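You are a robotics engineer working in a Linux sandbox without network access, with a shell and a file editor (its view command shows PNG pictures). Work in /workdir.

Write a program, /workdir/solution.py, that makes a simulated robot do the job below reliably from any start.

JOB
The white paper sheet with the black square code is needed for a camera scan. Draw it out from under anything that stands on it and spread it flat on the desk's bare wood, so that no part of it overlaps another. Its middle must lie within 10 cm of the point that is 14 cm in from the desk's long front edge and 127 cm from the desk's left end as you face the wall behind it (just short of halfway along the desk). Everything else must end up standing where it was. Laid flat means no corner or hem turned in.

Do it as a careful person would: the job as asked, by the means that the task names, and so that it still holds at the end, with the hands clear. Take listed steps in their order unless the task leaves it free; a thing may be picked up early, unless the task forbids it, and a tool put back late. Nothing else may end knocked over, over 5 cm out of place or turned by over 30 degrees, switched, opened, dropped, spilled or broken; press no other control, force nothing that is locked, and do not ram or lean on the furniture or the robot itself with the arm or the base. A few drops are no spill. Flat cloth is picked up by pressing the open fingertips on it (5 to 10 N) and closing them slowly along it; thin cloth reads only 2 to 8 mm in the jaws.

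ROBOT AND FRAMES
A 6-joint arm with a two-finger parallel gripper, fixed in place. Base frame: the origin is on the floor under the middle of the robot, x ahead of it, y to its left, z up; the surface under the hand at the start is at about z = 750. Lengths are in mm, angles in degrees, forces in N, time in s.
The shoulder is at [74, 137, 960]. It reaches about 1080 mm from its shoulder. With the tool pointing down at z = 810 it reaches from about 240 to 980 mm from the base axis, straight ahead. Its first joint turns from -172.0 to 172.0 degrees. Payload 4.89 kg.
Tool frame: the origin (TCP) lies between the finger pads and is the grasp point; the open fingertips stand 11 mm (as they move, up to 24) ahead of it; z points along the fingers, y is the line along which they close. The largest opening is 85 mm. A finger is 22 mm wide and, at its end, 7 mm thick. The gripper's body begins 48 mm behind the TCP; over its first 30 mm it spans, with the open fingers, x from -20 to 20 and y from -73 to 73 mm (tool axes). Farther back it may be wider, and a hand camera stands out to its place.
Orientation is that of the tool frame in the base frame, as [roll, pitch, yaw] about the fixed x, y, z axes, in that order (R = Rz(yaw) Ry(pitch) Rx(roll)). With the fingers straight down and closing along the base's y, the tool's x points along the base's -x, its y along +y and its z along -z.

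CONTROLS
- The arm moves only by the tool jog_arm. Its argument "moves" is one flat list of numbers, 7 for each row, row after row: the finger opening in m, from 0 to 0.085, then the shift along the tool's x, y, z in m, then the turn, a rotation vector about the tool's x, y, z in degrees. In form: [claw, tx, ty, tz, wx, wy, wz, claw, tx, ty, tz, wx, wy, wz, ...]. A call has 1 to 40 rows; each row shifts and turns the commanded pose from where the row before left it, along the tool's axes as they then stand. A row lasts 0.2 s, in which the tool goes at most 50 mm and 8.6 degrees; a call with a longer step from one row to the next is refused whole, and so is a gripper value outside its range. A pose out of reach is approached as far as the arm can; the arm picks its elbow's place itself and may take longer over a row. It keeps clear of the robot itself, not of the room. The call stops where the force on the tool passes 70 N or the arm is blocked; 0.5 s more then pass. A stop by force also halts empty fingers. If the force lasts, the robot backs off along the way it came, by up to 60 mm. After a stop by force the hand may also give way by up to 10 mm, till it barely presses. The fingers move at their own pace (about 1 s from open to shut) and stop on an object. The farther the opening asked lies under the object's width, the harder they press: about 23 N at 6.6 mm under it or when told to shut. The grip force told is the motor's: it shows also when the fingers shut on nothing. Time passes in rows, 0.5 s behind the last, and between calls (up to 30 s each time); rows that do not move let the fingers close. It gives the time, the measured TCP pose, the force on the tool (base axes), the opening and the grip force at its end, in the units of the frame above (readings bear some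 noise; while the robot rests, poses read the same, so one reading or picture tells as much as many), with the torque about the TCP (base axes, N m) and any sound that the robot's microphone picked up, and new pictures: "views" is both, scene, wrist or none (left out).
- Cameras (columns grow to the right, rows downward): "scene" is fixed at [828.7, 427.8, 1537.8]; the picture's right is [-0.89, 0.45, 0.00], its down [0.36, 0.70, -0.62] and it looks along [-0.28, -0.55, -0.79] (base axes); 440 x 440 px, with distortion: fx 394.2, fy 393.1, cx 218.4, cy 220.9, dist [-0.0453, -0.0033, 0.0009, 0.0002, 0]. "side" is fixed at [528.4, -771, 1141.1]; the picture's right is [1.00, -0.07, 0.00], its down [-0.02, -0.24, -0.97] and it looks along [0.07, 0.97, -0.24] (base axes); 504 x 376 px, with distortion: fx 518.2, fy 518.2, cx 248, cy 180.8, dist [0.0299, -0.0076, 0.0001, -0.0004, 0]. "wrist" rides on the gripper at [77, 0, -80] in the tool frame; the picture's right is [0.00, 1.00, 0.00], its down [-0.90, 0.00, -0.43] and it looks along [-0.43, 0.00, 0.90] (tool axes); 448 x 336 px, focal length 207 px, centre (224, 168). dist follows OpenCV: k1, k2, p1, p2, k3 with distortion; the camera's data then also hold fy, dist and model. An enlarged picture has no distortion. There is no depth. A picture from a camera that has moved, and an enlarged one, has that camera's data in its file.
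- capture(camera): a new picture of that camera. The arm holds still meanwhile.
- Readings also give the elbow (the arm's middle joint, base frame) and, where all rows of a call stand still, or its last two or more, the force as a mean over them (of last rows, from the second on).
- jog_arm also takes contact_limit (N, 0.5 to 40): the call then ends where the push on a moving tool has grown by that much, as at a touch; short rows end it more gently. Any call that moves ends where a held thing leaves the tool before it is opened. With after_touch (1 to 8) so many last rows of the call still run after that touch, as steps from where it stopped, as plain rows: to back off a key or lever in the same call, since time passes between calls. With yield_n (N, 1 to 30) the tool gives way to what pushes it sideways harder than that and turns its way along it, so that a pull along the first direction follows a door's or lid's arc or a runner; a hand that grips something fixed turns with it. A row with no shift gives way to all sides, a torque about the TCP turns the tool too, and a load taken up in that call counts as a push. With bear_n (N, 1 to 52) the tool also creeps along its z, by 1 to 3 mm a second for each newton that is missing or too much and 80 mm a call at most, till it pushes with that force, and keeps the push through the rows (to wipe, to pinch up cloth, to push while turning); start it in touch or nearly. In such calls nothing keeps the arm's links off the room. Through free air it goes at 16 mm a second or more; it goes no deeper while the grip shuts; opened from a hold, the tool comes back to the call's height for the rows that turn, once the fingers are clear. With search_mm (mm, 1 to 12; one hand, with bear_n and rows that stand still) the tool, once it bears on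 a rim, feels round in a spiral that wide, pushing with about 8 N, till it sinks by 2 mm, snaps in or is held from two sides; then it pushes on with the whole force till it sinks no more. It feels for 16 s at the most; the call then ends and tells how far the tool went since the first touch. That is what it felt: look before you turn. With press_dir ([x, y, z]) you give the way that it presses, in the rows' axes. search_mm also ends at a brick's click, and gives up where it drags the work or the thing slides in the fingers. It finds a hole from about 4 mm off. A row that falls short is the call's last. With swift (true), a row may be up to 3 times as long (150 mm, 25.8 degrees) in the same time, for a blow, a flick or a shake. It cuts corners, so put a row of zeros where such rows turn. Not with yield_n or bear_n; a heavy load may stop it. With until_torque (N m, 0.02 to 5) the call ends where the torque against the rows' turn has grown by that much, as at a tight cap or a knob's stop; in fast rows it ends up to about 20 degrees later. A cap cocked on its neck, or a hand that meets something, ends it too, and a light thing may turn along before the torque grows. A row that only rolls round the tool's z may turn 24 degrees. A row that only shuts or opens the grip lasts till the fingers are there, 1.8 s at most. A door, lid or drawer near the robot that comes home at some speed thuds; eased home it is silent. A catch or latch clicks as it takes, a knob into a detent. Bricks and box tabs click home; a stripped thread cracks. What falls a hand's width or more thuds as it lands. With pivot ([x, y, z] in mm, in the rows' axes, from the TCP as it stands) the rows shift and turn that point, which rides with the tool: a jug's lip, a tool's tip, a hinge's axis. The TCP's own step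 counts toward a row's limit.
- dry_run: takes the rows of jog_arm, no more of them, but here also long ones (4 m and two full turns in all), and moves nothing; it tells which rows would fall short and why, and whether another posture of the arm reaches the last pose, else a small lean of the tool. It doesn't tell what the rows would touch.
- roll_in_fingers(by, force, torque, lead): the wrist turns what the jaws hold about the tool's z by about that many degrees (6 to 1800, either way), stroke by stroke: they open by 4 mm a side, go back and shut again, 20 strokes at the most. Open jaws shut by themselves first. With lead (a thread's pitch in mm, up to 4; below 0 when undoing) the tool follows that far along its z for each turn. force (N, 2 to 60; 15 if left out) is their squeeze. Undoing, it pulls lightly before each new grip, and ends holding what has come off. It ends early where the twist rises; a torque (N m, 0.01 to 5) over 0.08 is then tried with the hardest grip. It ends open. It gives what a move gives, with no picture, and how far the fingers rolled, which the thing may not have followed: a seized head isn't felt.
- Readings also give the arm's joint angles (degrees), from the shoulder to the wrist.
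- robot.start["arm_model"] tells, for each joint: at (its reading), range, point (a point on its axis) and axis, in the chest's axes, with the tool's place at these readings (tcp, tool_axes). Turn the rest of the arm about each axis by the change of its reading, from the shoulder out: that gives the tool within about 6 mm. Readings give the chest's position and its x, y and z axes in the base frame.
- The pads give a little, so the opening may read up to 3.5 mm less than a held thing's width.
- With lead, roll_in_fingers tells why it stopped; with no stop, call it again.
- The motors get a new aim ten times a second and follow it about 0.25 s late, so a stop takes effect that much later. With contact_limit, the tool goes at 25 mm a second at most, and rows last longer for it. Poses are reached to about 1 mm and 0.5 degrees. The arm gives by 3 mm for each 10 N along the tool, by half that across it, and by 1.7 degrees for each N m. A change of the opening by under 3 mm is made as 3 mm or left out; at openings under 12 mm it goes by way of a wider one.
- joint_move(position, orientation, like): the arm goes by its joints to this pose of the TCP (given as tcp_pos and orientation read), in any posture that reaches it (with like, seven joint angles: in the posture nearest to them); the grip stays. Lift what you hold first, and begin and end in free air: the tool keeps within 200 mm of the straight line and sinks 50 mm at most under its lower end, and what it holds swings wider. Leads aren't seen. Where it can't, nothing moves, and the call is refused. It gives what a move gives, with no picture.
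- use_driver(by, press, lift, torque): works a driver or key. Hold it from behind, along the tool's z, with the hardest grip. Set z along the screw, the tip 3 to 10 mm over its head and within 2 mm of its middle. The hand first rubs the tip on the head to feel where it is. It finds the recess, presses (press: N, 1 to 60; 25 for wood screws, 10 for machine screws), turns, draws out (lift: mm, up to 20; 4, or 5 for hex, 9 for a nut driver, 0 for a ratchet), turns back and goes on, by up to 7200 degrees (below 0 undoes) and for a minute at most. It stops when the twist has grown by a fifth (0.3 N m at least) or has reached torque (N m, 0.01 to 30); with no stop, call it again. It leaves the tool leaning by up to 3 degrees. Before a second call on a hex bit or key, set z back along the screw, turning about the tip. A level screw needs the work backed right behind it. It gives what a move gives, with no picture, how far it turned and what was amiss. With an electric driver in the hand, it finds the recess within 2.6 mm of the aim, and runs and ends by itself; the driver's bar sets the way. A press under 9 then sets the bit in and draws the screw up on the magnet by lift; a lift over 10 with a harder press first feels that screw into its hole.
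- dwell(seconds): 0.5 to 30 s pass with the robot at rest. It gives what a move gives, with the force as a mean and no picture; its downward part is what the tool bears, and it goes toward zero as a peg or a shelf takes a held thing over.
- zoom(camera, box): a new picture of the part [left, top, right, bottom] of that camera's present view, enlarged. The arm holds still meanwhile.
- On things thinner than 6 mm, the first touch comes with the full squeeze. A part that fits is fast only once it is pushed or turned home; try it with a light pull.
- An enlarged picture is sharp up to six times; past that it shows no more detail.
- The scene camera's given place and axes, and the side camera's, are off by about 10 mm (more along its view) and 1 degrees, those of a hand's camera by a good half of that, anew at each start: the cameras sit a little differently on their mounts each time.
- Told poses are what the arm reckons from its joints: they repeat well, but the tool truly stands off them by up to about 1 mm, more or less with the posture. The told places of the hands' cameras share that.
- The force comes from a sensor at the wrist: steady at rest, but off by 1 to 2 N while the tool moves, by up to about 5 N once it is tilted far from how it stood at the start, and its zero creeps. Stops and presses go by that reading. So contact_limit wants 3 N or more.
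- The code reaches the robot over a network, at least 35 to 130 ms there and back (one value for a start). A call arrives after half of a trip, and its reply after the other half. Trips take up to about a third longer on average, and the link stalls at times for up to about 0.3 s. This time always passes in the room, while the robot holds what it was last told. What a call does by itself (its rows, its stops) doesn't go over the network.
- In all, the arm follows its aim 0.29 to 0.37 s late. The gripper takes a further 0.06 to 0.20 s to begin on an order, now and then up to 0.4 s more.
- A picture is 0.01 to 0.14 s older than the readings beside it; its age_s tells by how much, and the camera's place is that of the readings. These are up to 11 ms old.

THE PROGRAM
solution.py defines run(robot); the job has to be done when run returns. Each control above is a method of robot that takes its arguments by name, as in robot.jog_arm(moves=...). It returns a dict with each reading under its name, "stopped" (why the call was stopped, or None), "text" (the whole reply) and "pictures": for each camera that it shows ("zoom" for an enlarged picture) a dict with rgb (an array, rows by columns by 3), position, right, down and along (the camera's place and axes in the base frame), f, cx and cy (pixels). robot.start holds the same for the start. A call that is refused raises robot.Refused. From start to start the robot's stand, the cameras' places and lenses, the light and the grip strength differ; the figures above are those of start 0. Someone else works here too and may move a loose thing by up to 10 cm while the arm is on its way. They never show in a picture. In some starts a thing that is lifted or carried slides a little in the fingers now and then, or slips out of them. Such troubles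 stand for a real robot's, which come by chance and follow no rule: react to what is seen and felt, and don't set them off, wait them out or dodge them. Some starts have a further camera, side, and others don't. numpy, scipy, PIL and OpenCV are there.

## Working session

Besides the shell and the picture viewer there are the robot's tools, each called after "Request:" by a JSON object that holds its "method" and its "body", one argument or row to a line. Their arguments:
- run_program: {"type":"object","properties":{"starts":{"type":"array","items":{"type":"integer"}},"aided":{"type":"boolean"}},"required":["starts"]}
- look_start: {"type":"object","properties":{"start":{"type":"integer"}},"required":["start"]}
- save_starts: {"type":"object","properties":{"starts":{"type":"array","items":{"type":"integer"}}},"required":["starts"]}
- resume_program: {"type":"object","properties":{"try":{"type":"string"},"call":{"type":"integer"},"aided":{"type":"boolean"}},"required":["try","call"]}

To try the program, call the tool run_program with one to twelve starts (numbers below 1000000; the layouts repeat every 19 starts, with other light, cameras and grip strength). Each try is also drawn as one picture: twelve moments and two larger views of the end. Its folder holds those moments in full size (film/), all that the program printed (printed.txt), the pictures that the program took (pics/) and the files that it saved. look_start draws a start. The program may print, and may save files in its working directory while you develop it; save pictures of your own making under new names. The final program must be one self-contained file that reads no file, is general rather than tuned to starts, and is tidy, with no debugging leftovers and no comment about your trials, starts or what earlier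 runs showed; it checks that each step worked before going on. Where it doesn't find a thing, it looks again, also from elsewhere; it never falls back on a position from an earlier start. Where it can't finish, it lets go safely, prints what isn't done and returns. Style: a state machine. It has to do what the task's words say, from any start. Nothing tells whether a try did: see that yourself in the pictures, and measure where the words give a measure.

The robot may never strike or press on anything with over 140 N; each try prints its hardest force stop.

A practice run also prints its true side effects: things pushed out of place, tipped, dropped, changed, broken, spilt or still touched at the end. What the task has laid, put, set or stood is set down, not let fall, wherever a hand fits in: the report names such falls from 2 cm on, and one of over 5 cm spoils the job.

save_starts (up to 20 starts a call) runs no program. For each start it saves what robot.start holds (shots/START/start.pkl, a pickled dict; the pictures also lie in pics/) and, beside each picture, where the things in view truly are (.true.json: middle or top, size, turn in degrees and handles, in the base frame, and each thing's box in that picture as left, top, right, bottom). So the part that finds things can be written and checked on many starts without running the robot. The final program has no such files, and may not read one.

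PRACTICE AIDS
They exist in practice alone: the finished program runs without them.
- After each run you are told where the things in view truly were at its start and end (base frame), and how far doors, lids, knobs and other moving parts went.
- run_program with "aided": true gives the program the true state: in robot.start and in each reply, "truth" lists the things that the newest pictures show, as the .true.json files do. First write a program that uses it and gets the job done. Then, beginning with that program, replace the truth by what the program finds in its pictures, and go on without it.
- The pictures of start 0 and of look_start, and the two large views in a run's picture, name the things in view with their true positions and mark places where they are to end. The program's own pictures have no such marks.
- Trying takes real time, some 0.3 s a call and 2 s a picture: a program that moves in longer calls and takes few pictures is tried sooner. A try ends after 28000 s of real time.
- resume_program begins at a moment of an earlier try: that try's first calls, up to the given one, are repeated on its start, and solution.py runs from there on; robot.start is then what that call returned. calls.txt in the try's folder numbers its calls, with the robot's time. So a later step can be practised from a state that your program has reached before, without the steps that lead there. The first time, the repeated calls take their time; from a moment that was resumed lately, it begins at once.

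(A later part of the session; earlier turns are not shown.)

```bash
cd /workdir; ls; cat solution.py | head -80; wc -l solution.py src/*.py
```

```text
body.py
cal19.pkl
cal19b.pkl
cl.py
cs.py
dev.py
e1.py
e2.py
e3head.py
e4head.py
ex.py
exp.py
last.sh
ld.sh
lg.sh
lib.py
mk.py
mk.sh
mont.py
old
pics
runs
rv.sh
shots
show.py
sm.sh
sm2.sh
solution.py
sp.py
src
start0
t1.py
t10.py
t11.py
t12.py
t13.py
t14.py
t15.py
t16.py
t2.py
t20.py
t21.py
t22.py
t23.py
t24.py
t25.py
t26.py
t27.py
t28.py
t3.py
t30.py
t4.py
t5.py
t6.py
t7.py
t8.py
t9.py
tail.py
te.sh
tile.py
tk.py
tl.py
tow_e.py
tri.py
tw.sh
tw2.sh
wc.py
wh.sh
wl.sh
wp.py
wr.sh
wx.sh
"""Draws the code sheet out from under the things on it and lays it flat on the desk's bare wood.

The phone is lifted aside. The sheet is then towed to the edge of the mat by the pressing fingertips, with
the receiver and the wires riding on it. These are slid back to where they were, the sheet is slid to
its place and the phone is stood back. Lengths are in mm, angles in degrees, forces in N; a flat pose
is (x, y, yaw), and offsets are (ahead, left, up) for someone who faces the desk.
"""
from collections import Counter
from enum import Enum

import cv2
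import numpy as np
from scipy.interpolate import CubicHermiteSpline
from scipy.optimize import least_squares
from scipy.spatial.transform import Rotation

# The job
GOAL_FROM_FRONT = 140.0
GOAL_FROM_LEFT = 1270.0
EDGE_MARGIN = 20.0                    # the sheet is laid this much further from the desk's edge

# The things
TABLE_HEIGHT = 750.0
SHEET_HALF = np.array([105.0, 148.5])
CODE_HALF = 45.0
WIRE_THICKNESS = 1.5
BOW_ASIDE = 5.0                       # a wire's bow lies this far left of its middle
RECEIVER_DEPTH = 58.0                 # from its middle to the foot of its stand
RECEIVER_FEET = np.r_[np.linspace((-12, -70), (-12, 70), 15), np.linspace((58, -25), (58, 25), 6)]

# The gripper; its points are given in the tool frame
OPEN, FORK, PHONE_GRIP, RAKE, COMB, NARROW, SHUT = 85.0, 70.0, 60.0, 30.0, 20.0, 14.0, 0.0
SPREAD = 3.5                          # a little over the least change of the opening that the jaws make
TIP = np.array([0.0, 0.0, 24.0])      # middle of the fingertips when they are nearly shut
HEEL = np.array([11.0, 0.0, 24.0])    # their edge that touches the ground when the hand leans
TOE = np.array([-11.0, 0.0, 17.5])    # their opposite edge when they are spread to a fork


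# ------------------------------------------------------------------ geometry

def turn(axis, degrees):
    return Rotation.from_euler(axis, degrees, degrees=True).as_matrix()


def attitude(yaw=0.0, lean=0.0, roll=0.0):
    """Tool axes: fingers down, leaned forward by lean, then turned about the vertical by yaw."""
    return turn('z', yaw) @ turn('y', -lean) @ np.diag([-1.0, 1.0, -1.0]) @ turn('z', roll)


def wrap(degrees, period=360.0):
    return (degrees + period / 2) % period - period / 2


def place(pose, points):
    """Points in the frame of a flat pose (x, y, yaw), as seen in the base frame."""
    return np.asarray(points, float) @ turn('z', pose[2])[:2, :2].T + pose[:2]


def unplace(pose, points):
    """Points of the base frame, as seen in the frame of a flat pose."""
    return (np.asarray(points, float) - pose[:2]) @ turn('z', pose[2])[:2, :2]


def carried(before, after, pose):
    """Where a pose ends up when it rides on something that goes from before to after."""
    return np.r_[place(after, unplace(before, pose[:2])), pose[2] + after[2] - before[2]]


def apart(a, b):
    """Distance and angle between two flat poses."""
    return np.linalg.norm(a[:2] - b[:2]), abs(wrap(a[2] - b[2]))


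def at_height(points, z):
    points = np.asarray(points, float)
    return np.concatenate([points, np.full(points.shape[:-1] + (1,), z)], -1)


def fit_line(along, across, tolerance):
    """Slope, offset and support of the line across = slope * along + offset that most points keep to."""
  392 solution.py
   38 src/00_head.py
   50 src/10_geometry.py
  124 src/20_view.py
   31 src/25_desk.py
   76 src/30_sheet.py
  109 src/40_panels.py
   73 src/45_wires.py
  162 src/60_hand.py
  601 src/70_job.py
 1656 total
```

```bash
cd /workdir; tail -60 solution.py; cat src/70_job.py
```

```text
class Hold:
    """A panel that the flipped hand holds by its sides; the camera watches how it sits in the fingers."""

    def __init__(self, hand, panel, stance):
        self.hand, self.panel = hand, panel
        self.note(stance)
        if not self.watch():
            raise Setback(f'the {panel.name} is not in the fingers')
        self.first_seat, self.first_slant = self.seat, self.slant

    def lean(self):
        return np.degrees(np.arccos(-self.hand.axes[2, 2]))

    def note(self, stance):
        self.seat = (stance[:3] - self.hand.tcp) @ self.hand.axes
        self.slant = stance[4] - self.lean()

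    def stance(self):
        ahead = self.hand.axes[:, 2]
        yaw = np.degrees(np.arctan2(ahead[1], ahead[0]))
        return np.r_[self.hand.point(self.seat), yaw, self.lean() + self.slant]

    def gripped(self):
        return abs(self.hand.opening - self.panel.size[1]) < 4

    def watch(self):
        """Looks at it anew; tells whether it is still in the fingers."""
        stance = self.panel.follow(self.hand.view(), self.stance())
        if stance is not None:
            self.note(stance)
        return stance is not None and self.gripped()

    def has_slid(self):
        return np.linalg.norm(self.seat - self.first_seat) > 9 or abs(self.slant - self.first_slant) > 4.5

    def bring(self, pose, z, tilt):
        """Takes its middle to a pose at height z; tells whether it got there without a touch."""
        axes = attitude(pose[2], min(tilt - self.slant, 87), 180)
        return self.hand.move(np.r_[pose[:2], z] - axes @ self.seat, axes, 5.0, 2.0, contact_limit=5.0)


def state(tag, hand):
    r = hand.robot.capture(camera='wrist')
    for t in r['truth']:
        if t['name'] == 'marker sheet': print(tag, 'top', t['top_z'], t['own_corners'][:2], t.get('lies_open'), hand.tcp.round(1), hand.upward_force)
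def begin(robot):
    robot.start = robot.jog_arm(moves=[0.085, 0, 0, 0, 0, 0, 0], views='wrist')
    return Hand(robot)
def run(robot):
    hand = begin(robot); state('first', hand)
    hand.claw = SHUT
    for x, y, force in ((518, 10, 12), (518, 25, 20), (518, -5, 20), (540, 10, 20), (540, 25, 20)):
        hand.go(np.array([x, y, 830.0]), attitude(0))
        hand.go(np.array([x, y, 795.0]), attitude(0), step=20)
        hand.land(TIP, 750, force)
        hand.bear(force); state('down', hand)
        hand.shift([0, 0, 50]); state('up', hand)
    hand.look(np.array([310, -120, 1080.0]), np.array([610, -80, 750.0]), 1.5)
# ------------------------------------------------------------------ the state machine

class State(Enum):
    """The steps in their order; each is run by the method of Job that has its name."""

    FIND_SHEET = 'finding the sheet'
    CALIBRATE = 'calibrating the hand camera'
    MEASURE_DESK = 'measuring the desk'
    NOTE_PLACES = 'finding the things that stand on the sheet'
    PARK_PHONE = 'setting the phone aside'
    DRAW_SHEET = 'drawing the sheet out'
    FIND_WIRES = 'finding the wires on the sheet'
    RETURN_WIRES = 'putting the wires back'
    FREE_SHEET = 'working the sheet from under the receiver'
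    RETURN_RECEIVER = 'putting the receiver back'
    OPEN_STAND = "opening the receiver's stand as it was"
    LAY_SHEET = 'laying the sheet flat in its place'
    RETURN_PHONE = 'putting the phone back'
    END = 'ending'


# A step is left out when one that it needs was given up.
NEEDS = {State.CALIBRATE: [State.FIND_SHEET], State.MEASURE_DESK: [State.CALIBRATE],
         State.NOTE_PLACES: [State.MEASURE_DESK], State.PARK_PHONE: [State.NOTE_PLACES],
         State.DRAW_SHEET: [State.PARK_PHONE], State.FIND_WIRES: [State.DRAW_SHEET],
         State.RETURN_WIRES: [State.FIND_WIRES], State.FREE_SHEET: [State.DRAW_SHEET],
         State.RETURN_RECEIVER: [State.NOTE_PLACES], State.OPEN_STAND: [State.RETURN_RECEIVER],
         State.LAY_SHEET: [State.FREE_SHEET, State.RETURN_RECEIVER], State.RETURN_PHONE: [State.NOTE_PLACES]}
MOST_VISITS, MOST_SETBACKS = 20, 6

# Camera places relative to the sheet, and the camera's roll, for the calibration
CALIBRATION_EYES = (((-300, -40, 330), 0), ((-230, -240, 300), -35), ((-330, 0, 250), 45), ((-190, -70, 400), 0))

# The phone. It topples forward if it lands on its stand, so it is carried and set down a little more upright.
PHONE_HOLD = np.array([-4.0, 0.0, -19.0])   # from its middle to where it is gripped
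PHONE_LEAN = 78.0
PHONE_LIFT = 9.0
CARRY_TILT, LANDING_TILT = PHONE.tilt + 2, PHONE.tilt + 4
PHONE_BERTH = (5.0, 9.0)                    # kept (ahead, left) from the plug that hangs before its right edge
PHONE_FAR, PHONE_CLOSE = (-190, 70), (-108, 23)   # halts (ahead, up) on the way to it
PHONE_LANE = (20.0, 24.0)                   # it passes the plug this far to the left, at least and at most,
PHONE_ROOM = 120.0                          # and if it can, this far from the receiver's middle

# The tow starts just in front of the receiver. Its path is given as (share of the way to the mat's edge, mm to
# the left, yaw): straight till the sheet is out from under the big drone's leg, as a twist would crease it
# there, and then turned so that its far corner swings clear of the small drone's foot.
TOW_SPOT = (-40.0, 10.0)
TOW_PATH = ((0.2, 2, 0), (0.42, 6, 0), (0.57, 8, 8), (0.8, 8, 8), (1.0, 7, 7))
TOW_LEAN, TOW_FORCE = 38.0, 22.0
DRAWN_DEPTH = 30.0                          # the receiver's middle stays this far on the mat
LOAD_SPOT, LOAD_RADIUS = (12.0, -7.0), 53.0  # middle and spread of the receiver's friction on the ground

# The wires. A fingertip that touched the sheet would drag it, so there the upright fingertips rest on the wires
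# alone and take them along in short paces. Each pace starts from a new look: with the bow too far ahead, a
# finger would bear on the bend behind it and could hook it. On the mat the hand leans and pushes them; it leans
# more the nearer it comes to their place, to reach in under what overhangs there.
SWEEP_OVERLAP, SWEEP_YAW = 10.0, -3.0
PACE, PACE_LAG, PACE_LEAN, MOST_PACES = 13.5, 2.0, 1.0, 7
PACED_BEYOND = 17.0                         # how far the bow is taken past where the push on the mat starts
WIRE_GAP = 4.0                              # between the bows of wires that have been taken along together
MAT_LEANS = ((-100, -50, -8), (25, 35, 41))
WIRE_EYES = ((-220, -10, 320), (-190, -5, 280), (-250, -15, 260))

# The receiver is pushed on its screen, clear of its buttons, as (ahead, up, lean). On paper its stand sticks
# and folds, so a low push keeps the load off it; on the mat a high push slides it open. So does pressing on
# the top edge and easing that back.
LOW_PUSH, HIGH_PUSH = (-12.0, 20.0, 42.0), (-4.0, 47.0, 50.0)
PULL = (-90.0, 6.0)                         # the sheet's way between two pushes
STAND_LEAN, STAND_FORCE = 58.0, 12.0


class Job:
    """Each state looks first. It passes on if its aim is met; otherwise it acts and has itself checked."""

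    def __init__(self, robot):
        self.hand = Hand(robot)
        self.failures = (Setback, robot.Refused, ValueError)   # the last from a fit to a useless picture
        self.state = State.FIND_SHEET
        self.visits, self.setbacks, self.undone = Counter(), Counter(), {}
        self.home, self.seen = {}, {}       # poses of the things at first, and as last seen or expected
        self.wires = []
        self.z = self.wood_z = TABLE_HEIGHT  # heights of the mat and of the wood
        self.yaw = 0.0                      # the desk's
        self.wood = self.mat_edge = self.goal = self.park = self.tilt = None
        self.tows = self.bumps = 0
        self.check_again = False

    def run(self):
        while self.state is not State.END:
            self.step()
        for state, reason in self.undone.items():
            print(f'Not done: {state.value} ({reason}).')
        if not self.undone:
            print('Done: the sheet lies flat in its place and the other things are back where they were.')

    def step(self):
        state = self.state
        self.visits[state] += 1
        missing = [need.value for need in NEEDS.get(state, []) if need in self.undone]
        if missing:
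            self.undone.setdefault(state, f'it needs {missing[0]}')
        elif self.visits[state] > MOST_VISITS:
            self.undone.setdefault(state, 'it did not come right')
        if state in self.undone:
            self.state = list(State)[list(State).index(state) + 1]
            return
        try:
            self.state = getattr(self, state.name.lower())()
        except self.failures as setback:
            print(f'Setback in {state.value}: {setback}.')
            self.setbacks[state] += 1
            if self.setbacks[state] >= MOST_SETBACKS:
                self.undone[state] = str(setback)

    # ---- places and looks

    def near(self, spot, offset=(0, 0, 0)):
        """The point at an offset from a spot of the surface."""
        return np.r_[spot[:2], self.z] + turn('z', self.yaw) @ np.r_[offset, 0][:3]

    def depth(self, spots):
        """How far beyond the mat's front edge spots lie."""
        return unplace(self.mat_edge, spots[..., :2])[..., 0]

    def ground(self, spot):
        return self.wood_z if self.mat_edge is not None and self.depth(spot) < -15 else self.z

    def flip(self, flipped):
        if flipped != self.hand.flipped:
            elsewhere = np.array([-8, -20, 8]) * (sum(self.setbacks.values()) % 4)
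            self.hand.flip(self.near(self.home[SHEET], elsewhere + [-437, -143, 0]))

    def locate(self, thing, reach=110):
        """Looks for a thing around its expected pose, more widely from each further viewpoint."""
        self.flip(False)
        expected = self.seen[thing]
        for count, eye in enumerate(thing.eyes):
            view = self.hand.look(self.near(expected, eye), self.near(expected), thing.zoom / (1 + 0.3 * count))
            pose = thing.find(view, expected, reach + 40 * count, self.ground(expected))
            if pose is not None:
                self.seen[thing] = pose
                return pose
        raise Setback(f'the {thing.name} is not in sight')

    # ---- the survey

    def find_sheet(self):
        self.hand.claw = OPEN
        for left in (-50, -250, 150):
            self.hand.go(self.near((470, left), (0, 0, 350)), attitude(lean=12))
            pose = SHEET.find(self.hand.view(), np.array([800.0, left + 50]), 250, self.z)
            if pose is not None:
                self.home[SHEET] = self.seen[SHEET] = pose
                return State.CALIBRATE
        raise Setback('the sheet is not in sight')

    def calibrate(self):
        middle = self.near(self.home[SHEET])
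        target = self.near(middle, (-30, 0))
        elsewhere = self.setbacks[State.CALIBRATE] * np.array([-12, -20, 5])
        self.flip(True)
        views = [self.hand.view(target, 2)]
        self.flip(False)
        views += [self.hand.look(middle + eye + elsewhere, target, 2, roll) for eye, roll in CALIBRATION_EYES]
        result = find_mount(views, middle, self.z)
        if result is None:
            raise Setback('the views do not agree')
        self.hand.mount, self.z = result
        return State.MEASURE_DESK

    def measure_desk(self):
        sheet, elsewhere = self.home[SHEET], 30 * self.setbacks[State.MEASURE_DESK]
        self.hand.go(self.near(sheet, (-450, -110 - elsewhere, 350 + elsewhere)), attitude(lean=12))
        view = self.hand.view()
        ahead = self.near(sheet, (-250, -50))
        self.wood = np.median(tint(view.sample(at_height(grid(ahead, 40, 120, 4), self.z))), axis=(0, 1))
        front = find_wood_end(view, self.wood, np.r_[ahead[:2], 180], 450, 300, self.z)
        self.mat_edge = find_wood_end(view, self.wood, np.r_[ahead[:2], 0], 250, 300, self.z)
        if front is None or self.mat_edge is None:
            raise Setback("the desk's front edge or the mat's is not in sight")
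        desk = front - [0, 0, 180]
        self.yaw = desk[2]
        end_view = self.hand.look(self.near(desk, (25, 90 + elsewhere, 550)),
                                  self.near(desk, (GOAL_FROM_FRONT, GOAL_FROM_LEFT)), 2 / (1 + elsewhere / 150))
        start = np.r_[place(desk, (GOAL_FROM_FRONT, GOAL_FROM_LEFT / 2)), self.yaw + 90]
        end = find_wood_end(end_view, self.wood, start, GOAL_FROM_LEFT, 110, self.z)
        if end is None:
            raise Setback("the desk's left end is not in sight")
        left = unplace(desk, end[:2])[1] - GOAL_FROM_LEFT
        self.goal = np.r_[place(desk, (GOAL_FROM_FRONT + EDGE_MARGIN, left)), self.yaw]

        def bare(spot, half_x, half_y):
            return is_wood(view, at_height(grid(spot, half_x, half_y, 4), self.z), self.wood).mean() > 0.85
        parks = [self.near(self.goal, (ahead, left)) for ahead in (85, 30) for left in (-245, -300)]
        self.park = next((park for park in parks if bare(self.near(park, (25, 0)), 50, 55)), None)
        if self.park is None or not bare(self.goal, *SHEET_HALF):
            raise Setback('there is no bare wood for the sheet and the phone')
        return State.NOTE_PLACES

    def note_places(self):
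        self.home[SHEET] = self.locate(SHEET)
        for panel in (PHONE, RECEIVER):
            self.seen.setdefault(panel, self.home[SHEET])
            self.home[panel] = self.locate(panel, 150)
        self.tilt = self.receiver_stance()[4]
        return State.PARK_PHONE

    # ---- the phone

    def park_phone(self):
        if np.linalg.norm(self.locate_phone()[:2] - self.park[:2]) < 25:
            return State.DRAW_SHEET
        self.carry_phone(outward=True)
        return State.PARK_PHONE

    def return_phone(self):
        distance, angle = apart(self.locate_phone(), self.home[PHONE])
        if distance > min(20 + 5 * self.bumps, 35) or angle > 12:
            self.check_again = True
            self.carry_phone(outward=False)
            return State.RETURN_PHONE
        again, self.check_again = self.check_again, False
        return State.RETURN_RECEIVER if again else State.END

    def phone_stance(self, pose, ahead=0.0, up=0.0):
        """The hand's pose for holding the phone by its sides, moved ahead and up."""
        middle = np.r_[pose[:2], self.z + PHONE.middle_height]
        return middle + turn('z', pose[2]) @ (PHONE_HOLD + [ahead, 0, up]), attitude(pose[2], PHONE_LEAN, 180)

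    def face_phone(self, halt):
        """Looks at the phone from a halt on the way to gripping it; gives its pose or None."""
        expected = self.seen[PHONE]
        self.flip(True)
        self.hand.go(*self.phone_stance(expected, *halt), step=30)
        view = self.hand.view(self.near(expected, (0, 0, PHONE.middle_height)), 1.4)
        pose = PHONE.find(view, expected, 110, self.ground(expected))
        if pose is not None:
            self.seen[PHONE] = pose
        return pose

    def locate_phone(self):
        pose = self.face_phone(PHONE_FAR) if self.hand.flipped else None
        return self.locate(PHONE) if pose is None else pose

    def phone_route(self, pose, outward):
< truncated lines 306-362 >
...(OPEN)
            hand.shift(-80 * hand.axes[:, 2])

    def set_down(self, hold):
        """Lowers the held phone, clear of the mat's edge, until its lower edge is seen to be on the ground."""
        for limit in (3.0, 5.0, 8.0):
            pose = self.seen[PHONE] = hold.stance()[[0, 1, 3]]
            if not hold.gripped():
                return
            foot = self.depth(place(pose, (-14, 0)))
            if abs(foot) < 14:
                pose[:2] = self.near(pose, (np.copysign(14, foot) - foot, 0))[:2]
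            standing = self.ground(place(pose, (-14, 0))) + PHONE.middle_height
            hold.bring(pose, standing + 7, LANDING_TILT)
            self.hand.lower(16, 2.0, limit)
            hold.watch()
            *_, z, _, tilt = hold.stance()
            if z < standing + 4 and abs(tilt - LANDING_TILT) < 3:
                return

    # ---- the sheet

    def draw_sheet(self):
        sheet, home = self.locate(SHEET), self.home[RECEIVER]
        receiver = self.seen[RECEIVER] = carried(self.home[SHEET], sheet, home)
        start = np.r_[self.near(home, TOW_SPOT)[:2], self.yaw]
        spot = carried(self.home[SHEET], sheet, start)
        path = [np.r_[self.near(start, (share * (9 - self.depth(start)), left))[:2], self.yaw + yaw]
                for share, left, yaw in TOW_PATH]
        path = [halt for halt in path if self.depth(halt) < self.depth(spot) - 12]
        if path and self.depth(receiver) > DRAWN_DEPTH + 30:
            self.tow(spot, path)
        elif self.depth(receiver) > DRAWN_DEPTH + 8:
            drawn = np.r_[self.near(home, (DRAWN_DEPTH - self.depth(home), 8))[:2], home[2] - 2]
            self.steer(sheet, place(receiver, LOAD_SPOT), carried(receiver, drawn, sheet))
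        else:
            return State.FIND_WIRES
        return State.DRAW_SHEET

    def tow(self, spot, path):
        """Pulls the loaded sheet over the mat with the leaning fingers, pressing harder each time."""
        hand, axes = self.hand, attitude(spot[2], TOW_LEAN)
        force = TOW_FORCE + 4 * min(self.tows, 3)
        self.tows += 1
        hand.claw = RAKE
        for offset, step in (((-210, -100, 125), 40), ((-90, -5, 35), 30), ((0, 0, 17), 20)):
            hand.go(self.near(spot, offset) - axes @ HEEL, axes, step)
        try:
            # The fingers spread as the load grows; forced open by it, they would snap back and crease the paper.
            hand.land(HEEL, self.z, 7.0)
            hand.claw += SPREAD
            hand.bear(13.0)
            hand.claw += SPREAD
            for halt in path:
                hand.rub(HEEL, halt, attitude(halt[2], TOW_LEAN), force)
        finally:
            self.seen[SHEET] = self.seen[SHEET] + np.r_[hand.point(HEEL)[:2] - spot[:2], 0]
            hand.shift([0, 0, 30])
            hand.go(self.near(hand.tcp, (-90, -100, 150)), axes)

    def steer(self, sheet, load, target):
        """Slides the loaded sheet to a pose, pulling on the line along which the load's friction acts."""
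        way = place(target, unplace(sheet, load)) - load
        spots = self.press_spots(sheet)
        arms = spots - load
        moments = arms[:, 0] * way[1] - arms[:, 1] * way[0] - LOAD_RADIUS ** 2 * np.radians(target[2] - sheet[2])
        costs = abs(moments) / np.linalg.norm(way) + 0.1 * np.linalg.norm(arms, axis=1)
        self.slide(sheet, spots[costs.argmin()], [target], 12.0)

    def press_spots(self, sheet):
        """Spots of the sheet that rest on the wood, with room for the upright hand beside the receiver."""
        spots = place(sheet, grid((0, 0), *(SHEET_HALF - 20), 4).reshape(-1, 2))
        left = unplace(np.r_[self.home[RECEIVER][:2], self.yaw], spots)[:, 1]
        spots = spots[(self.depth(spots) < -25) & (left < -60)]
        if not len(spots):
            raise Setback('no part of the sheet rests on the wood')
        return spots

    def slide(self, sheet, spot, poses, force):
        """Presses the upright fingers on a spot of the sheet and takes the sheet through the poses."""
        hand = self.hand
        press = np.r_[spot, self.yaw - (poses[-1][2] - sheet[2]) / 2]
        hand.claw = SHUT
        hand.go(self.near(spot, (-30, -10, 160)), attitude(press[2]))
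        hand.go(self.near(spot, (0, 0, 40)), attitude(press[2]), step=20)
        try:
            hand.land(TIP, self.z, force)
            self.wood_z = hand.point(TIP)[2]
            for pose in poses:
                halt = carried(sheet, pose, press)
                hand.rub(TIP, halt, attitude(halt[2]), force, step=4.0)
                self.seen[SHEET] = pose
        finally:
            hand.shift([0, 0, 30])
            hand.go(self.near(hand.tcp, (-20, -10, 220)), hand.axes)

    def is_loaded(self):
        return self.on_sheet(place(self.seen[RECEIVER], RECEIVER_FEET), 4)

    def free_sheet(self):
        """Pushes the receiver home along the sheet and draws the sheet out again, till the two have parted."""
        receiver, sheet, home = self.locate(RECEIVER), self.locate(SHEET, 150), self.home[RECEIVER]
        if not self.is_loaded():
            return State.RETURN_RECEIVER
        if self.depth(receiver) < self.depth(home) - 15:
            self.push(receiver, np.r_[self.near(home, (3, 14))[:2], home[2]])
        else:
            spots = self.press_spots(sheet)
            spot = spots[np.linalg.norm((spots - receiver[:2]) * [0.3, 1], axis=1).argmin()]
            drawn = np.r_[self.near(sheet, PULL)[:2], sheet[2]]
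            self.slide(sheet, spot, [drawn], 10.0)
            self.seen[RECEIVER] = (receiver + carried(sheet, drawn, receiver)) / 2
        return State.FREE_SHEET

    def lay_sheet(self):
        sheet = self.locate(SHEET, 150)
        if self.is_loaded():
            return State.FREE_SHEET
        goal = np.r_[self.goal[:2], sheet[2] + wrap(self.yaw - sheet[2], 180)]
        distance, angle = apart(sheet, goal)
        if distance > 20 or angle > 6:
            spots = self.press_spots(sheet)
            spot = spots[np.linalg.norm(spots - sheet[:2], axis=1).argmin()]
            self.slide(sheet, spot, [sheet + (goal - sheet) * [0.5, 0.5, 0], goal], 10.0)
            return State.LAY_SHEET
        slanting = (-300, -40 - 15 * self.setbacks[State.LAY_SHEET], 330)   # so that a raised corner shows
        view = self.hand.look(self.near(sheet, slanting), self.near(sheet), SHEET.zoom)
        if not SHEET.lies_open(view, sheet, self.wood, self.wood_z):
            raise Setback('the sheet does not lie open on bare wood')
        return State.RETURN_PHONE

    # ---- the wires

    def find_wires(self):
        sheet, found = self.seen[SHEET], {}
        target = self.near(place(sheet, (70, 50)))
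        for eye in ((-120, 0, 320), (-140, -20, 290), (-100, 0, 300)):
            view = self.hand.look(self.near(self.home[SHEET], eye), target, 2.2)
            found = max(found, find_wires_on_sheet(view, sheet, self.seen[RECEIVER], self.z), key=len)
            if len(found) > 1:
                break
        if not found:
            raise Setback('no wire is in sight')
        self.wires = list(found)
        for wire, pose in found.items():
            self.seen[wire], self.home[wire] = pose, carried(sheet, self.home[SHEET], pose)
        return State.RETURN_WIRES

    def return_wires(self):
        end = min((self.home[wire] for wire in self.wires), key=self.depth)
        middle, poses = (carried(self.home[SHEET], self.seen[SHEET], end) + end) / 2, {}
        for eye in WIRE_EYES:
            view = self.hand.look(self.near(end, eye), self.near(middle), 2.6)
            found = {wire: wire.find(view, middle, apart(middle, end)[0] + 20, self.z)
                     for wire in self.wires if wire not in poses}
            poses.update({wire: pose for wire, pose in found.items() if pose is not None})
            if len(poses) == len(self.wires):
                break
        astray = [pose for wire, pose in poses.items() if apart(pose, self.home[wire])[0] > 25]
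        if not astray and len(poses) == len(self.wires):
            return State.FREE_SHEET
        # A wire would show on the white sheet, so one that is not seen lies on the dark mat and is swept for.
        if astray or self.setbacks[State.RETURN_WIRES] < 2:
            self.sweep(min(astray, key=self.depth, default=end), end)
            self.seen[RECEIVER] = carried(self.home[SHEET], self.locate(SHEET), self.home[RECEIVER])
        if not astray:
            raise Setback('a wire is not in sight')
        return State.RETURN_WIRES

    def sweep(self, start, end):
        """Takes the wires from start to just off the sheet or, if they are off it, from its edge to end."""
        hand, yaw = self.hand, self.yaw + SWEEP_YAW
        lane = np.r_[self.near(end, (0, -3))[:2], self.yaw]
        ahead, aside = unplace(lane, start[:2])
        if not (-160 < ahead < 1 and abs(aside) < 25 and unplace(lane, self.seen[RECEIVER][:2])[1] > 85):
            raise Setback('there is no room for the hand at the wires')

        def heel(ahead, up=0.0):
            return self.near(lane, (ahead, np.interp(ahead, (-140, -80), (np.clip(aside, -4, 4), 0)), up))
        edge = next((halt for halt in range(-150, -30) if not self.on_sheet(heel(halt), 14)), None)
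        if edge is None:
            raise Setback("the sheet still covers the wires' place")
        hand.claw = COMB
        hand.go(heel(-120, 210), attitude(yaw))
        try:
            hand.creep(heel(-120, 45), attitude(yaw))
            if ahead > edge + 2:
                halts = np.linspace(edge, -8, 6)
                self.stroke([heel(halt) for halt in halts], np.interp(halts, *MAT_LEANS), 4.0)
                return
            for _ in range(MOST_PACES):
                rest, first = edge + PACED_BEYOND - ahead, ahead - SWEEP_OVERLAP
                if rest < 4:
                    return
                way = rest / np.ceil(rest / PACE)
                self.stroke([heel(first), heel(first + way + PACE_LAG)], [PACE_LEAN] * 2, 3.0)
                start = self.rear_wire(np.r_[self.near(start, (way, 0))[:2], start[2]])
                ahead = unplace(lane, start[:2])[0]
        finally:
            hand.shift([0, 0, max(self.z + 8 - hand.point(HEEL)[2], 0)])
            hand.go(heel(-90, 47), attitude(self.yaw, 5), step=15)
            hand.go(heel(-112, 210), attitude(self.yaw), step=20)

    def stroke(self, spots, leans, force):
        """Lands the heel on the first spot and rubs it through the others, at a lean for each."""
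        hand = self.hand
        (spot, axes), *rest = zip(spots, (attitude(self.yaw + SWEEP_YAW, lean) for lean in leans))
        hand.creep(spot + [0, 0, 8] - axes @ HEEL, axes)
        force += np.clip(hand.upward_force, -2, 2)   # what the sensor reads in free air
        hand.land(HEEL, self.z, force, step=2.0)
        for spot, axes in rest:
            hand.rub(HEEL, spot, axes, force, step=2.5)
        hand.shift([0, 0, 8])

    def rear_wire(self, expected):
        """The pose of the rearmost wire, seen from just above; one that does not show is taken to trail."""
        self.hand.shift([0, 0, 37])
        view = self.hand.view(self.near(expected), 2.2)
        poses = [pose for wire in self.wires if (pose := wire.find(view, expected, 25, self.z)) is not None]
        if len(poses) < len(self.wires):
            poses = [expected] + [np.r_[place(pose, (-WIRE_GAP, 0)), pose[2]] for pose in poses]
        return min(poses, key=self.depth)

    def on_sheet(self, spot, margin):
        return (abs(unplace(self.seen[SHEET], spot[..., :2])) < SHEET_HALF + margin).all(-1).any()

    # ---- the receiver

    def return_receiver(self):
        pose, home = self.locate(RECEIVER), self.home[RECEIVER]
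        distance, angle = apart(pose, home)
        short = self.depth(home) - self.depth(pose)
        if short > 8 or angle > 8:
            self.push(pose, np.r_[self.near(home, (max(3 - short, 0), 8))[:2], home[2]])
            return State.RETURN_RECEIVER
        if distance > 40:
            raise Setback('the receiver stands beside its place')
        return State.OPEN_STAND

    def push(self, pose, target):
        """Pushes the receiver to a pose along a smooth curve, since it goes the way that its back faces."""
        hand = self.hand
        manner = LOW_PUSH if self.is_loaded() else HIGH_PUSH
        length, aside = unplace(target, pose[:2]) * [-1, 1]
        rest = aside - np.clip(aside, -length / 4, length / 4)
        course = CubicHermiteSpline([-length, 0], [aside, rest], [np.tan(np.radians(pose[2] - target[2])), 0])

        def stance(pose, ahead=0.0, left=0.0, up=0.0):
            axes = attitude(pose[2], manner[2])
            toe = np.r_[place(pose, (manner[0] + ahead, left)), self.z + manner[1] + up]
            return toe - axes @ TOE, axes
        hand.claw = FORK
        hand.go(*stance(pose, -120, -70, 110))
        hand.go(*stance(pose, -55, 0, 25), step=30)
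        try:
            hand.creep(*stance(pose, -20))
            for ahead in np.linspace(-length, 0, int(length / 22) + 2):
                heading = np.degrees(np.arctan(course(ahead, 1)))
                halt = np.r_[place(target, (ahead, course(ahead))), target[2] + heading]
                hand.creep(*stance(halt), step=3.0, limit=10.0)
                self.seen[RECEIVER] = halt
        finally:
            hand.shift(turn('z', self.yaw) @ [-60, 0, 15])
            hand.go(self.near(hand.tcp, (-90, -80, 150)), hand.axes)

    def receiver_stance(self):
        pose, eye = self.seen[RECEIVER], RECEIVER.eyes[self.setbacks[self.state] % len(RECEIVER.eyes)]
        view = self.hand.look(self.near(pose, eye), self.near(pose, (0, 0, RECEIVER.middle_height)), 3.0)
        stance = RECEIVER.find_stance(view, pose, 30, self.z)
        if stance is None:
            raise Setback('the receiver is not in sight')
        return stance

    def open_stand(self):
        hand, stance = self.hand, self.receiver_stance()
        if stance[4] < self.tilt + 2.5:
            return State.LAY_SHEET
        if self.visits[State.OPEN_STAND] > 4:
            raise Setback('it still stands steeper than it did')
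        top = stance[:3] + RECEIVER.axes(stance) @ [-1, -3, RECEIVER.size[2] / 2]
        way = RECEIVER.size[2] * np.radians(stance[4] - self.tilt) + 4
        axes = attitude(stance[3], STAND_LEAN)

        def heel(*offset):
            return top + turn('z', stance[3]) @ offset
        hand.claw = NARROW
        hand.go(heel(-130, -70, 110) - axes @ HEEL, axes)
        hand.go(heel(-45, 0, 25) - axes @ HEEL, axes, step=25)
        try:
            hand.creep(heel(0, 0, 12) - axes @ HEEL, axes)
            hand.land(HEEL, top[2], STAND_FORCE, step=2.0)
            hand.rub(HEEL, heel(way, 0, 0), axes, STAND_FORCE, step=1.0)
        finally:
            hand.shift([0, 0, 14])
            hand.go(heel(-130, -70, 110) - axes @ HEEL, axes)
        return State.OPEN_STAND


def run(robot):
    Job(robot).run()
```

Request:
{"method": "resume_program", "body": {
  "try": "087_start10496",
  "call": 276,
  "aided": true
}}

```text
start 10496: the program ran to its end; ended at 524 s after 44 calls; force stops 0; side effects: phone was pushed out of place; picture: runs/088_start10496/film.png
truly, at the start (base frame, mm): marker sheet middle [917.0, 13.0, 753.0], its own corners [[877.0, 190.0, 753.0], [763.0, -84.0, 753.0], [957.0, -165.0, 753.0], [1071.0, 110.0, 754.0]], 100% lying open; desk front strip top [600.0, -370.0, 750.0], turned -90.0 degrees
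truly, at the end (base frame, mm): marker sheet middle [613.0, -82.0, 751.0], its own corners [[505.0, 64.0, 750.0], [510.0, -232.0, 750.0], [720.0, -228.0, 750.0], [715.0, 69.0, 750.0]], 100% lying open; desk front strip top [600.0, -370.0, 750.0], turned -90.0 degrees; phone middle [705.0, -326.0, 825.0], turned -93.0 degrees
truly, parts that move: aisle side small motor turns from 0 (shut) to 360 (open) degrees: 0 at the start, 0 to 0 on the way, -0 at the end; phone stand turns from 0 (shut) to 44 (open) degrees: 44 at the start, 43.8 to 44 on the way, 44 at the end; inner whip aerial turns from 0 (shut) to 75 (open) degrees: -0 at the start, -0.3 to -0 on the way, -0.3 at the end; outer whip aerial turns from 0 (shut) to 75 (open) degrees: -0 at the start, -0.3 to -0 on the way, -0.3 at the end; inner heavy motor turns from 0 (shut) to 360 (open) degrees: -0 at the start, -0 to -0 on the way, -0 at the end; inner small motor turns from 0 (shut) to 360 (open) degrees: 0 at the start, 0 to 0 on the way, -0 at the end; aisle side heavy motor turns from 0 (shut) to 360 (open) degrees: -0 at the start, -0 to -0 on the way, -0 at the end; receiver stand turns from 0 (shut) to 58 (open) degrees: 58 at the start, 49.7 to 58 on the way, 58 at the end
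first top 761.0 [[504.0, 66.0, 751.0], [506.0, -230.0, 750.0]] 1.0 [ 404.9 -108.  1029.8] 1.2
down top 757.0 [[505.0, 67.0, 753.0], [506.0, -230.0, 750.0]] 1.0 [518.7   9.8 774.5] 27.3
up top 761.0 [[503.0, 66.0, 751.0], [506.0, -230.0, 750.0]] 1.0 [518.5  10.1 820.8] 0.0
down top 757.0 [[505.0, 67.0, 753.0], [507.0, -230.0, 750.0]] 1.0 [518.8  24.6 774.3] 43.2
up top 761.0 [[504.0, 65.0, 751.0], [507.0, -230.0, 750.0]] 1.0 [518.   25.1 817. ] 0.0
down top 757.0 [[505.0, 66.0, 750.0], [508.0, -231.0, 750.0]] 1.0 [518.5  -5.2 774.7] 38.2
up top 761.0 [[505.0, 65.0, 751.0], [508.0, -231.0, 750.0]] 1.0 [517.8  -4.7 817.4] 0.1
down top 757.0 [[506.0, 66.0, 751.0], [509.0, -231.0, 750.0]] 1.0 [540.6   9.6 774.7] 12.7
up top 761.0 [[505.0, 64.0, 751.0], [508.0, -231.0, 750.0]] 1.0 [540.    9.5 817.1] 0.5
down top 756.0 [[506.0, 65.0, 755.0], [510.0, -232.0, 750.0]] 1.0 [540.9  24.9 774.5] 35.6
up top 758.0 [[505.0, 64.0, 750.0], [510.0, -232.0, 750.0]] 1.0 [540.2  25.3 817.7] 0.5
```

```bash
cd /workdir; ls runs/088_start10496 runs/088_start10496/pics | tail -30; cat src/60_hand.py; cat src/30_sheet.py
```

```text
runs/088_start10496/pics:
318_zoom.json
318_zoom.png
319_wrist.json
319_wrist.png
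320_wrist.json
320_wrist.png
327_wrist.json
327_wrist.png
329_wrist.json
329_wrist.png
335_wrist.json
335_wrist.png
337_wrist.json
337_wrist.png
343_wrist.json
343_wrist.png
345_wrist.json
345_wrist.png
352_wrist.json
352_wrist.png
354_wrist.json
354_wrist.png
360_wrist.json
360_wrist.png
362_wrist.json
362_wrist.png
364_zoom.json
364_zoom.png
# ------------------------------------------------------------------ the hand

class Setback(Exception):
    """A step did not work."""


class Hand:
    """The arm with its gripper and camera, moved by poses in the base frame."""

    def __init__(self, robot):
        self.robot = robot
        self.note(robot.start)
        self.claw = min(self.opening, OPEN)
        self.flipped = False
        self.mount = np.zeros(6)
        self.lens = View(robot.start['pictures']['wrist'], self.mount)
        self.camera_place = (self.lens.eye - self.tcp) @ self.axes
        self.camera_axes = self.axes.T @ self.lens.axes

    def note(self, reply):
        self.tcp = np.array(reply['tcp_pos'], float)
        self.axes = Rotation.from_euler('xyz', reply['orientation'], degrees=True).as_matrix()
        self.opening = reply['opening']
        self.upward_force = reply['contact_force'][2]
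        self.stopped = reply['stopped']

    def point(self, local):
        return self.tcp + self.axes @ local

    def jog(self, rows, **options):
        """Runs rows of (shift, turn) in the tool's axes; tells whether they ran without a stop."""
        for first in range(0, len(rows), 40):
            moves = [np.r_[self.claw / 1000, row[:3] / 1000, row[3:]] for row in rows[first:first + 40]]
            self.note(self.robot.jog_arm(moves=np.concatenate(moves).tolist(), **options))
            if self.stopped:
                return False
        return True

    def move(self, tcp, axes, step, spin, **options):
        """Goes straight to a pose, by step mm and spin degrees a row at most."""
        shift = tcp - self.tcp
        twist = Rotation.from_matrix(self.axes.T @ axes).as_rotvec(degrees=True)
        count = int(max(np.linalg.norm(shift) / step, np.linalg.norm(twist) / spin)) + 1
        turned = Rotation.from_rotvec(np.outer(np.arange(count) / count, twist), degrees=True).as_matrix()
        return self.jog([np.r_[shift @ self.axes @ each, twist] / count for each in turned], **options)

    def go(self, tcp, axes, step=40.0):
        """A move through free air."""
        if not self.move(tcp, axes, step, 8.0) or np.linalg.norm(tcp - self.tcp) > 8:
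            raise Setback(f'the arm did not get to {tcp.round()}')

    def creep(self, tcp, axes, step=5.0, limit=6.0):
        """A slow move close to things, which ends at a touch."""
        if not self.move(tcp, axes, step, 2.0, contact_limit=limit):
            raise Setback(f'the hand was stopped near {self.tcp.round()}')

    def shift(self, offset):
        """A short move away from a touch."""
        self.move(self.tcp + offset, self.axes, 15.0, 8.0)

    def lower(self, depth, step, limit):
        """Goes down by depth at most; tells whether something was touched."""
        return not self.move(self.tcp - [0, 0, depth], self.axes, step, 2.0, contact_limit=limit)

    def land(self, local, z, force, step=4.0):
        """Comes down on the surface at height z with a point of the fingers and bears on it."""
        if not self.lower(self.point(local)[2] - z + 10, step, 3.5) or self.point(local)[2] > z + 5:
            raise Setback('the fingertips did not land where they should')
        self.bear(force)

    def bear(self, force):
        self.jog([np.zeros(6)] * 3, bear_n=force, press_dir=(-self.axes[2]).tolist())

    def rub(self, local, spot, axes, force, step=3.0):
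        """Takes a point of the fingers along the surface to a spot, bearing down all the way."""
        tcp = np.r_[spot[:2], self.point(local)[2]] - axes @ local
        if not self.move(tcp, axes, step, 1.5, bear_n=force, press_dir=(-self.axes[2]).tolist()):
            raise Setback('the fingertips got stuck')

    def grip(self, claw):
        self.claw = claw
        self.jog([np.zeros(6)])

    def flip(self, spot):
        """Changes between the two postures of the wrist, in the free air over a spot at the desk's edge.

        Flipped, the camera is over the fingers, so that they can come in almost level.
        """
        postures = {False: (spot + [0, 0, 300], attitude(), [-20, 0, 0, 100, 106, 90, -20]),
                    True: (spot + [140, 0, 250], attitude(0, 60, 180), [-20, 0, 0, 130, 10, -90, 0])}
        self.go(*postures[self.flipped][:2])
        tcp, axes, joints = postures[not self.flipped]
        angles = Rotation.from_matrix(axes).as_euler('xyz', degrees=True)
        self.note(self.robot.joint_move(position=tcp.tolist(), orientation=angles.tolist(), like=joints))
        if self.stopped:
            raise Setback('the wrist did not turn over')
        self.flipped = not self.flipped

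    def view(self, target=None, zoom=1.0):
        """A picture from where the hand is, enlarged around the target."""
        if target is None:
            return View(self.robot.capture(camera='wrist')['pictures']['wrist'], self.mount)
        local = (target - self.point(self.camera_place)) @ self.axes @ self.camera_axes
        size = np.array(self.lens.rgb.shape[1::-1])
        middle = self.lens.centre + self.lens.focal * local[:2] / local[2]
        corner = np.clip(middle - size / zoom / 2, 0, size - size / zoom)
        box = np.r_[corner, corner + size / zoom].astype(int).tolist()
        return View(self.robot.zoom(camera='wrist', box=box)['pictures']['zoom'], self.mount)

    def look(self, eye, target, zoom, roll=0.0):
        """A picture of the target, taken with the fingers open and the camera at eye."""
        along = (target - eye) / np.linalg.norm(target - eye)
        right = np.cross([0, 0, 1.0], along) / np.linalg.norm(along[:2])
        axes = np.c_[right, np.cross(along, right), along] @ turn('z', roll) @ self.camera_axes.T
        tcp = eye - axes @ self.camera_place
        self.claw = OPEN
        self.go(tcp, axes)
        if self.opening < OPEN - 5:
            self.grip(OPEN)
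        return self.view(target, zoom)


class Hold:
    """A panel that the flipped hand holds by its sides; the camera watches how it sits in the fingers."""

    def __init__(self, hand, panel, stance):
        self.hand, self.panel = hand, panel
        self.note(stance)
        if not self.watch():
            raise Setback(f'the {panel.name} is not in the fingers')
        self.first_seat, self.first_slant = self.seat, self.slant

    def lean(self):
        return np.degrees(np.arccos(-self.hand.axes[2, 2]))

    def note(self, stance):
        self.seat = (stance[:3] - self.hand.tcp) @ self.hand.axes
        self.slant = stance[4] - self.lean()

    def stance(self):
        ahead = self.hand.axes[:, 2]
        yaw = np.degrees(np.arctan2(ahead[1], ahead[0]))
        return np.r_[self.hand.point(self.seat), yaw, self.lean() + self.slant]

    def gripped(self):
        return abs(self.hand.opening - self.panel.size[1]) < 4

    def watch(self):
        """Looks at it anew; tells whether it is still in the fingers."""
        stance = self.panel.follow(self.hand.view(), self.stance())
        if stance is not None:
            self.note(stance)
        return stance is not None and self.gripped()

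    def has_slid(self):
        return np.linalg.norm(self.seat - self.first_seat) > 9 or abs(self.slant - self.first_slant) > 4.5

    def bring(self, pose, z, tilt):
        """Takes its middle to a pose at height z; tells whether it got there without a touch."""
        axes = attitude(pose[2], min(tilt - self.slant, 87), 180)
        return self.hand.move(np.r_[pose[:2], z] - axes @ self.seat, axes, 5.0, 2.0, contact_limit=5.0)

# ------------------------------------------------------------------ the sheet

def outline(half_x, half_y, step):
    """Points on the border of a rectangle, their outward normals and the number of their side."""
    points, normals, sides = [], [], []
    for side, normal in enumerate(np.array([[-1.0, 0], [0, -1], [1, 0], [0, 1]])):
        length = abs(normal @ [half_y, half_x]) - step / 2
        along = np.linspace(-length, length, int(2 * length / step) + 1)[:, None] * normal[::-1]
        points.append(normal * [half_x, half_y] + along)
        normals.append(np.tile(normal, (len(along), 1)))
        sides.append(np.full(len(along), side))
    return np.concatenate(points), np.concatenate(normals), np.concatenate(sides)


class Sheet:
    """The white sheet with the black code in its middle; yaw 0 has a long side facing the robot."""

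    name = 'sheet'
    zoom = 1.6
    eyes = ((-300, -40, 330), (-230, -100, 400), (-230, -240, 300))

    def find(self, view, near, reach, z):
        """Its pose within reach of the spot near, or None."""
        white = blur(whiteness(view.rgb), 0.8)
        pose = self.guess(view, white, near, reach, z)
        points, normals, sides = outline(*SHEET_HALF, 5.0)
        for span in (20.0, 8.0, 4.0):
            offsets = np.linspace(-span, span, 33)
            probes = at_height(place(pose, points[:, None] + normals[:, None] * offsets[:, None]), z)
            out = at_height(place(np.r_[0, 0, pose[2]], normals), 0)[:, None] * 2.0
            index, fall = peak(view.sample(probes - out, white) - view.sample(probes + out, white))
            seen = (fall > 0.15) & view.shows(probes).all(1)
            if seen.sum() < 40:
                return None
            edge = place(pose, points + normals * np.interp(index, np.arange(33), offsets)[:, None])

            def misfit(trial):
                return ((unplace(trial, edge) - points) * normals).sum(1)
            pose = least_squares(lambda trial: misfit(trial)[seen], pose, loss='cauchy', f_scale=span / 6).x
        good = seen & (abs(misfit(pose)) < 3.0)
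        shares = np.array([good[sides == side].mean() for side in range(4)])
        if good.mean() < 0.35 or min(shares[::2].max(), shares[1::2].max()) < 0.3:
            return None
        code = view.sample(at_height(place(pose, grid((0, 0), 34, 34, 2)), z), white)
        paper = view.sample(at_height(place(pose, (points - 10 * normals)[good]), z), white)
        return pose if (code < np.median(paper) - 0.3).mean() > 0.15 else None

    @staticmethod
    def guess(view, white, near, reach, z):
        """The pose at which a rectangle of its size is whitest inside and darkest around."""
        step = 5.0
        window = grid((0, 0), 195, 195, step)
        spots = at_height(grid(near, reach + 195, reach + 195, step), z)
        low, high = np.percentile(white, [50, 99])
        top = np.clip((view.sample(spots, white) - low) / max(high - low, 0.5), 0, 0.8) * view.shows(spots)
        best_score, best = -np.inf, None
        for yaw in range(-90, 90, 3):
            depth = (SHEET_HALF - abs(unplace(np.r_[0, 0, yaw], window))).min(-1)
            shape = np.where(depth > 0, np.where(depth < 25, 1.0, 0.3), -1.0 * (depth > -20))
            scores = cv2.matchTemplate(top.astype(np.float32), shape.astype(np.float32), cv2.TM_CCORR)
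            if scores.max() > best_score:
                index = np.array(np.unravel_index(scores.argmax(), scores.shape))
                best_score, best = scores.max(), np.r_[near[:2] + index * step - reach, yaw]
        return best

    @staticmethod
    def lies_open(view, pose, wood, z):
        """Whether the view shows paper right into all four corners, and bare wood all around."""
        inner, outer = (at_height(place(pose, outline(*(SHEET_HALF + grow), 3.0)[0]), z) for grow in (-5, 8))
        white = whiteness(view.sample(inner))
        return (white > np.median(white) - 0.5).all() and is_wood(view, outer, wood).mean() > 0.9


SHEET = Sheet()
```

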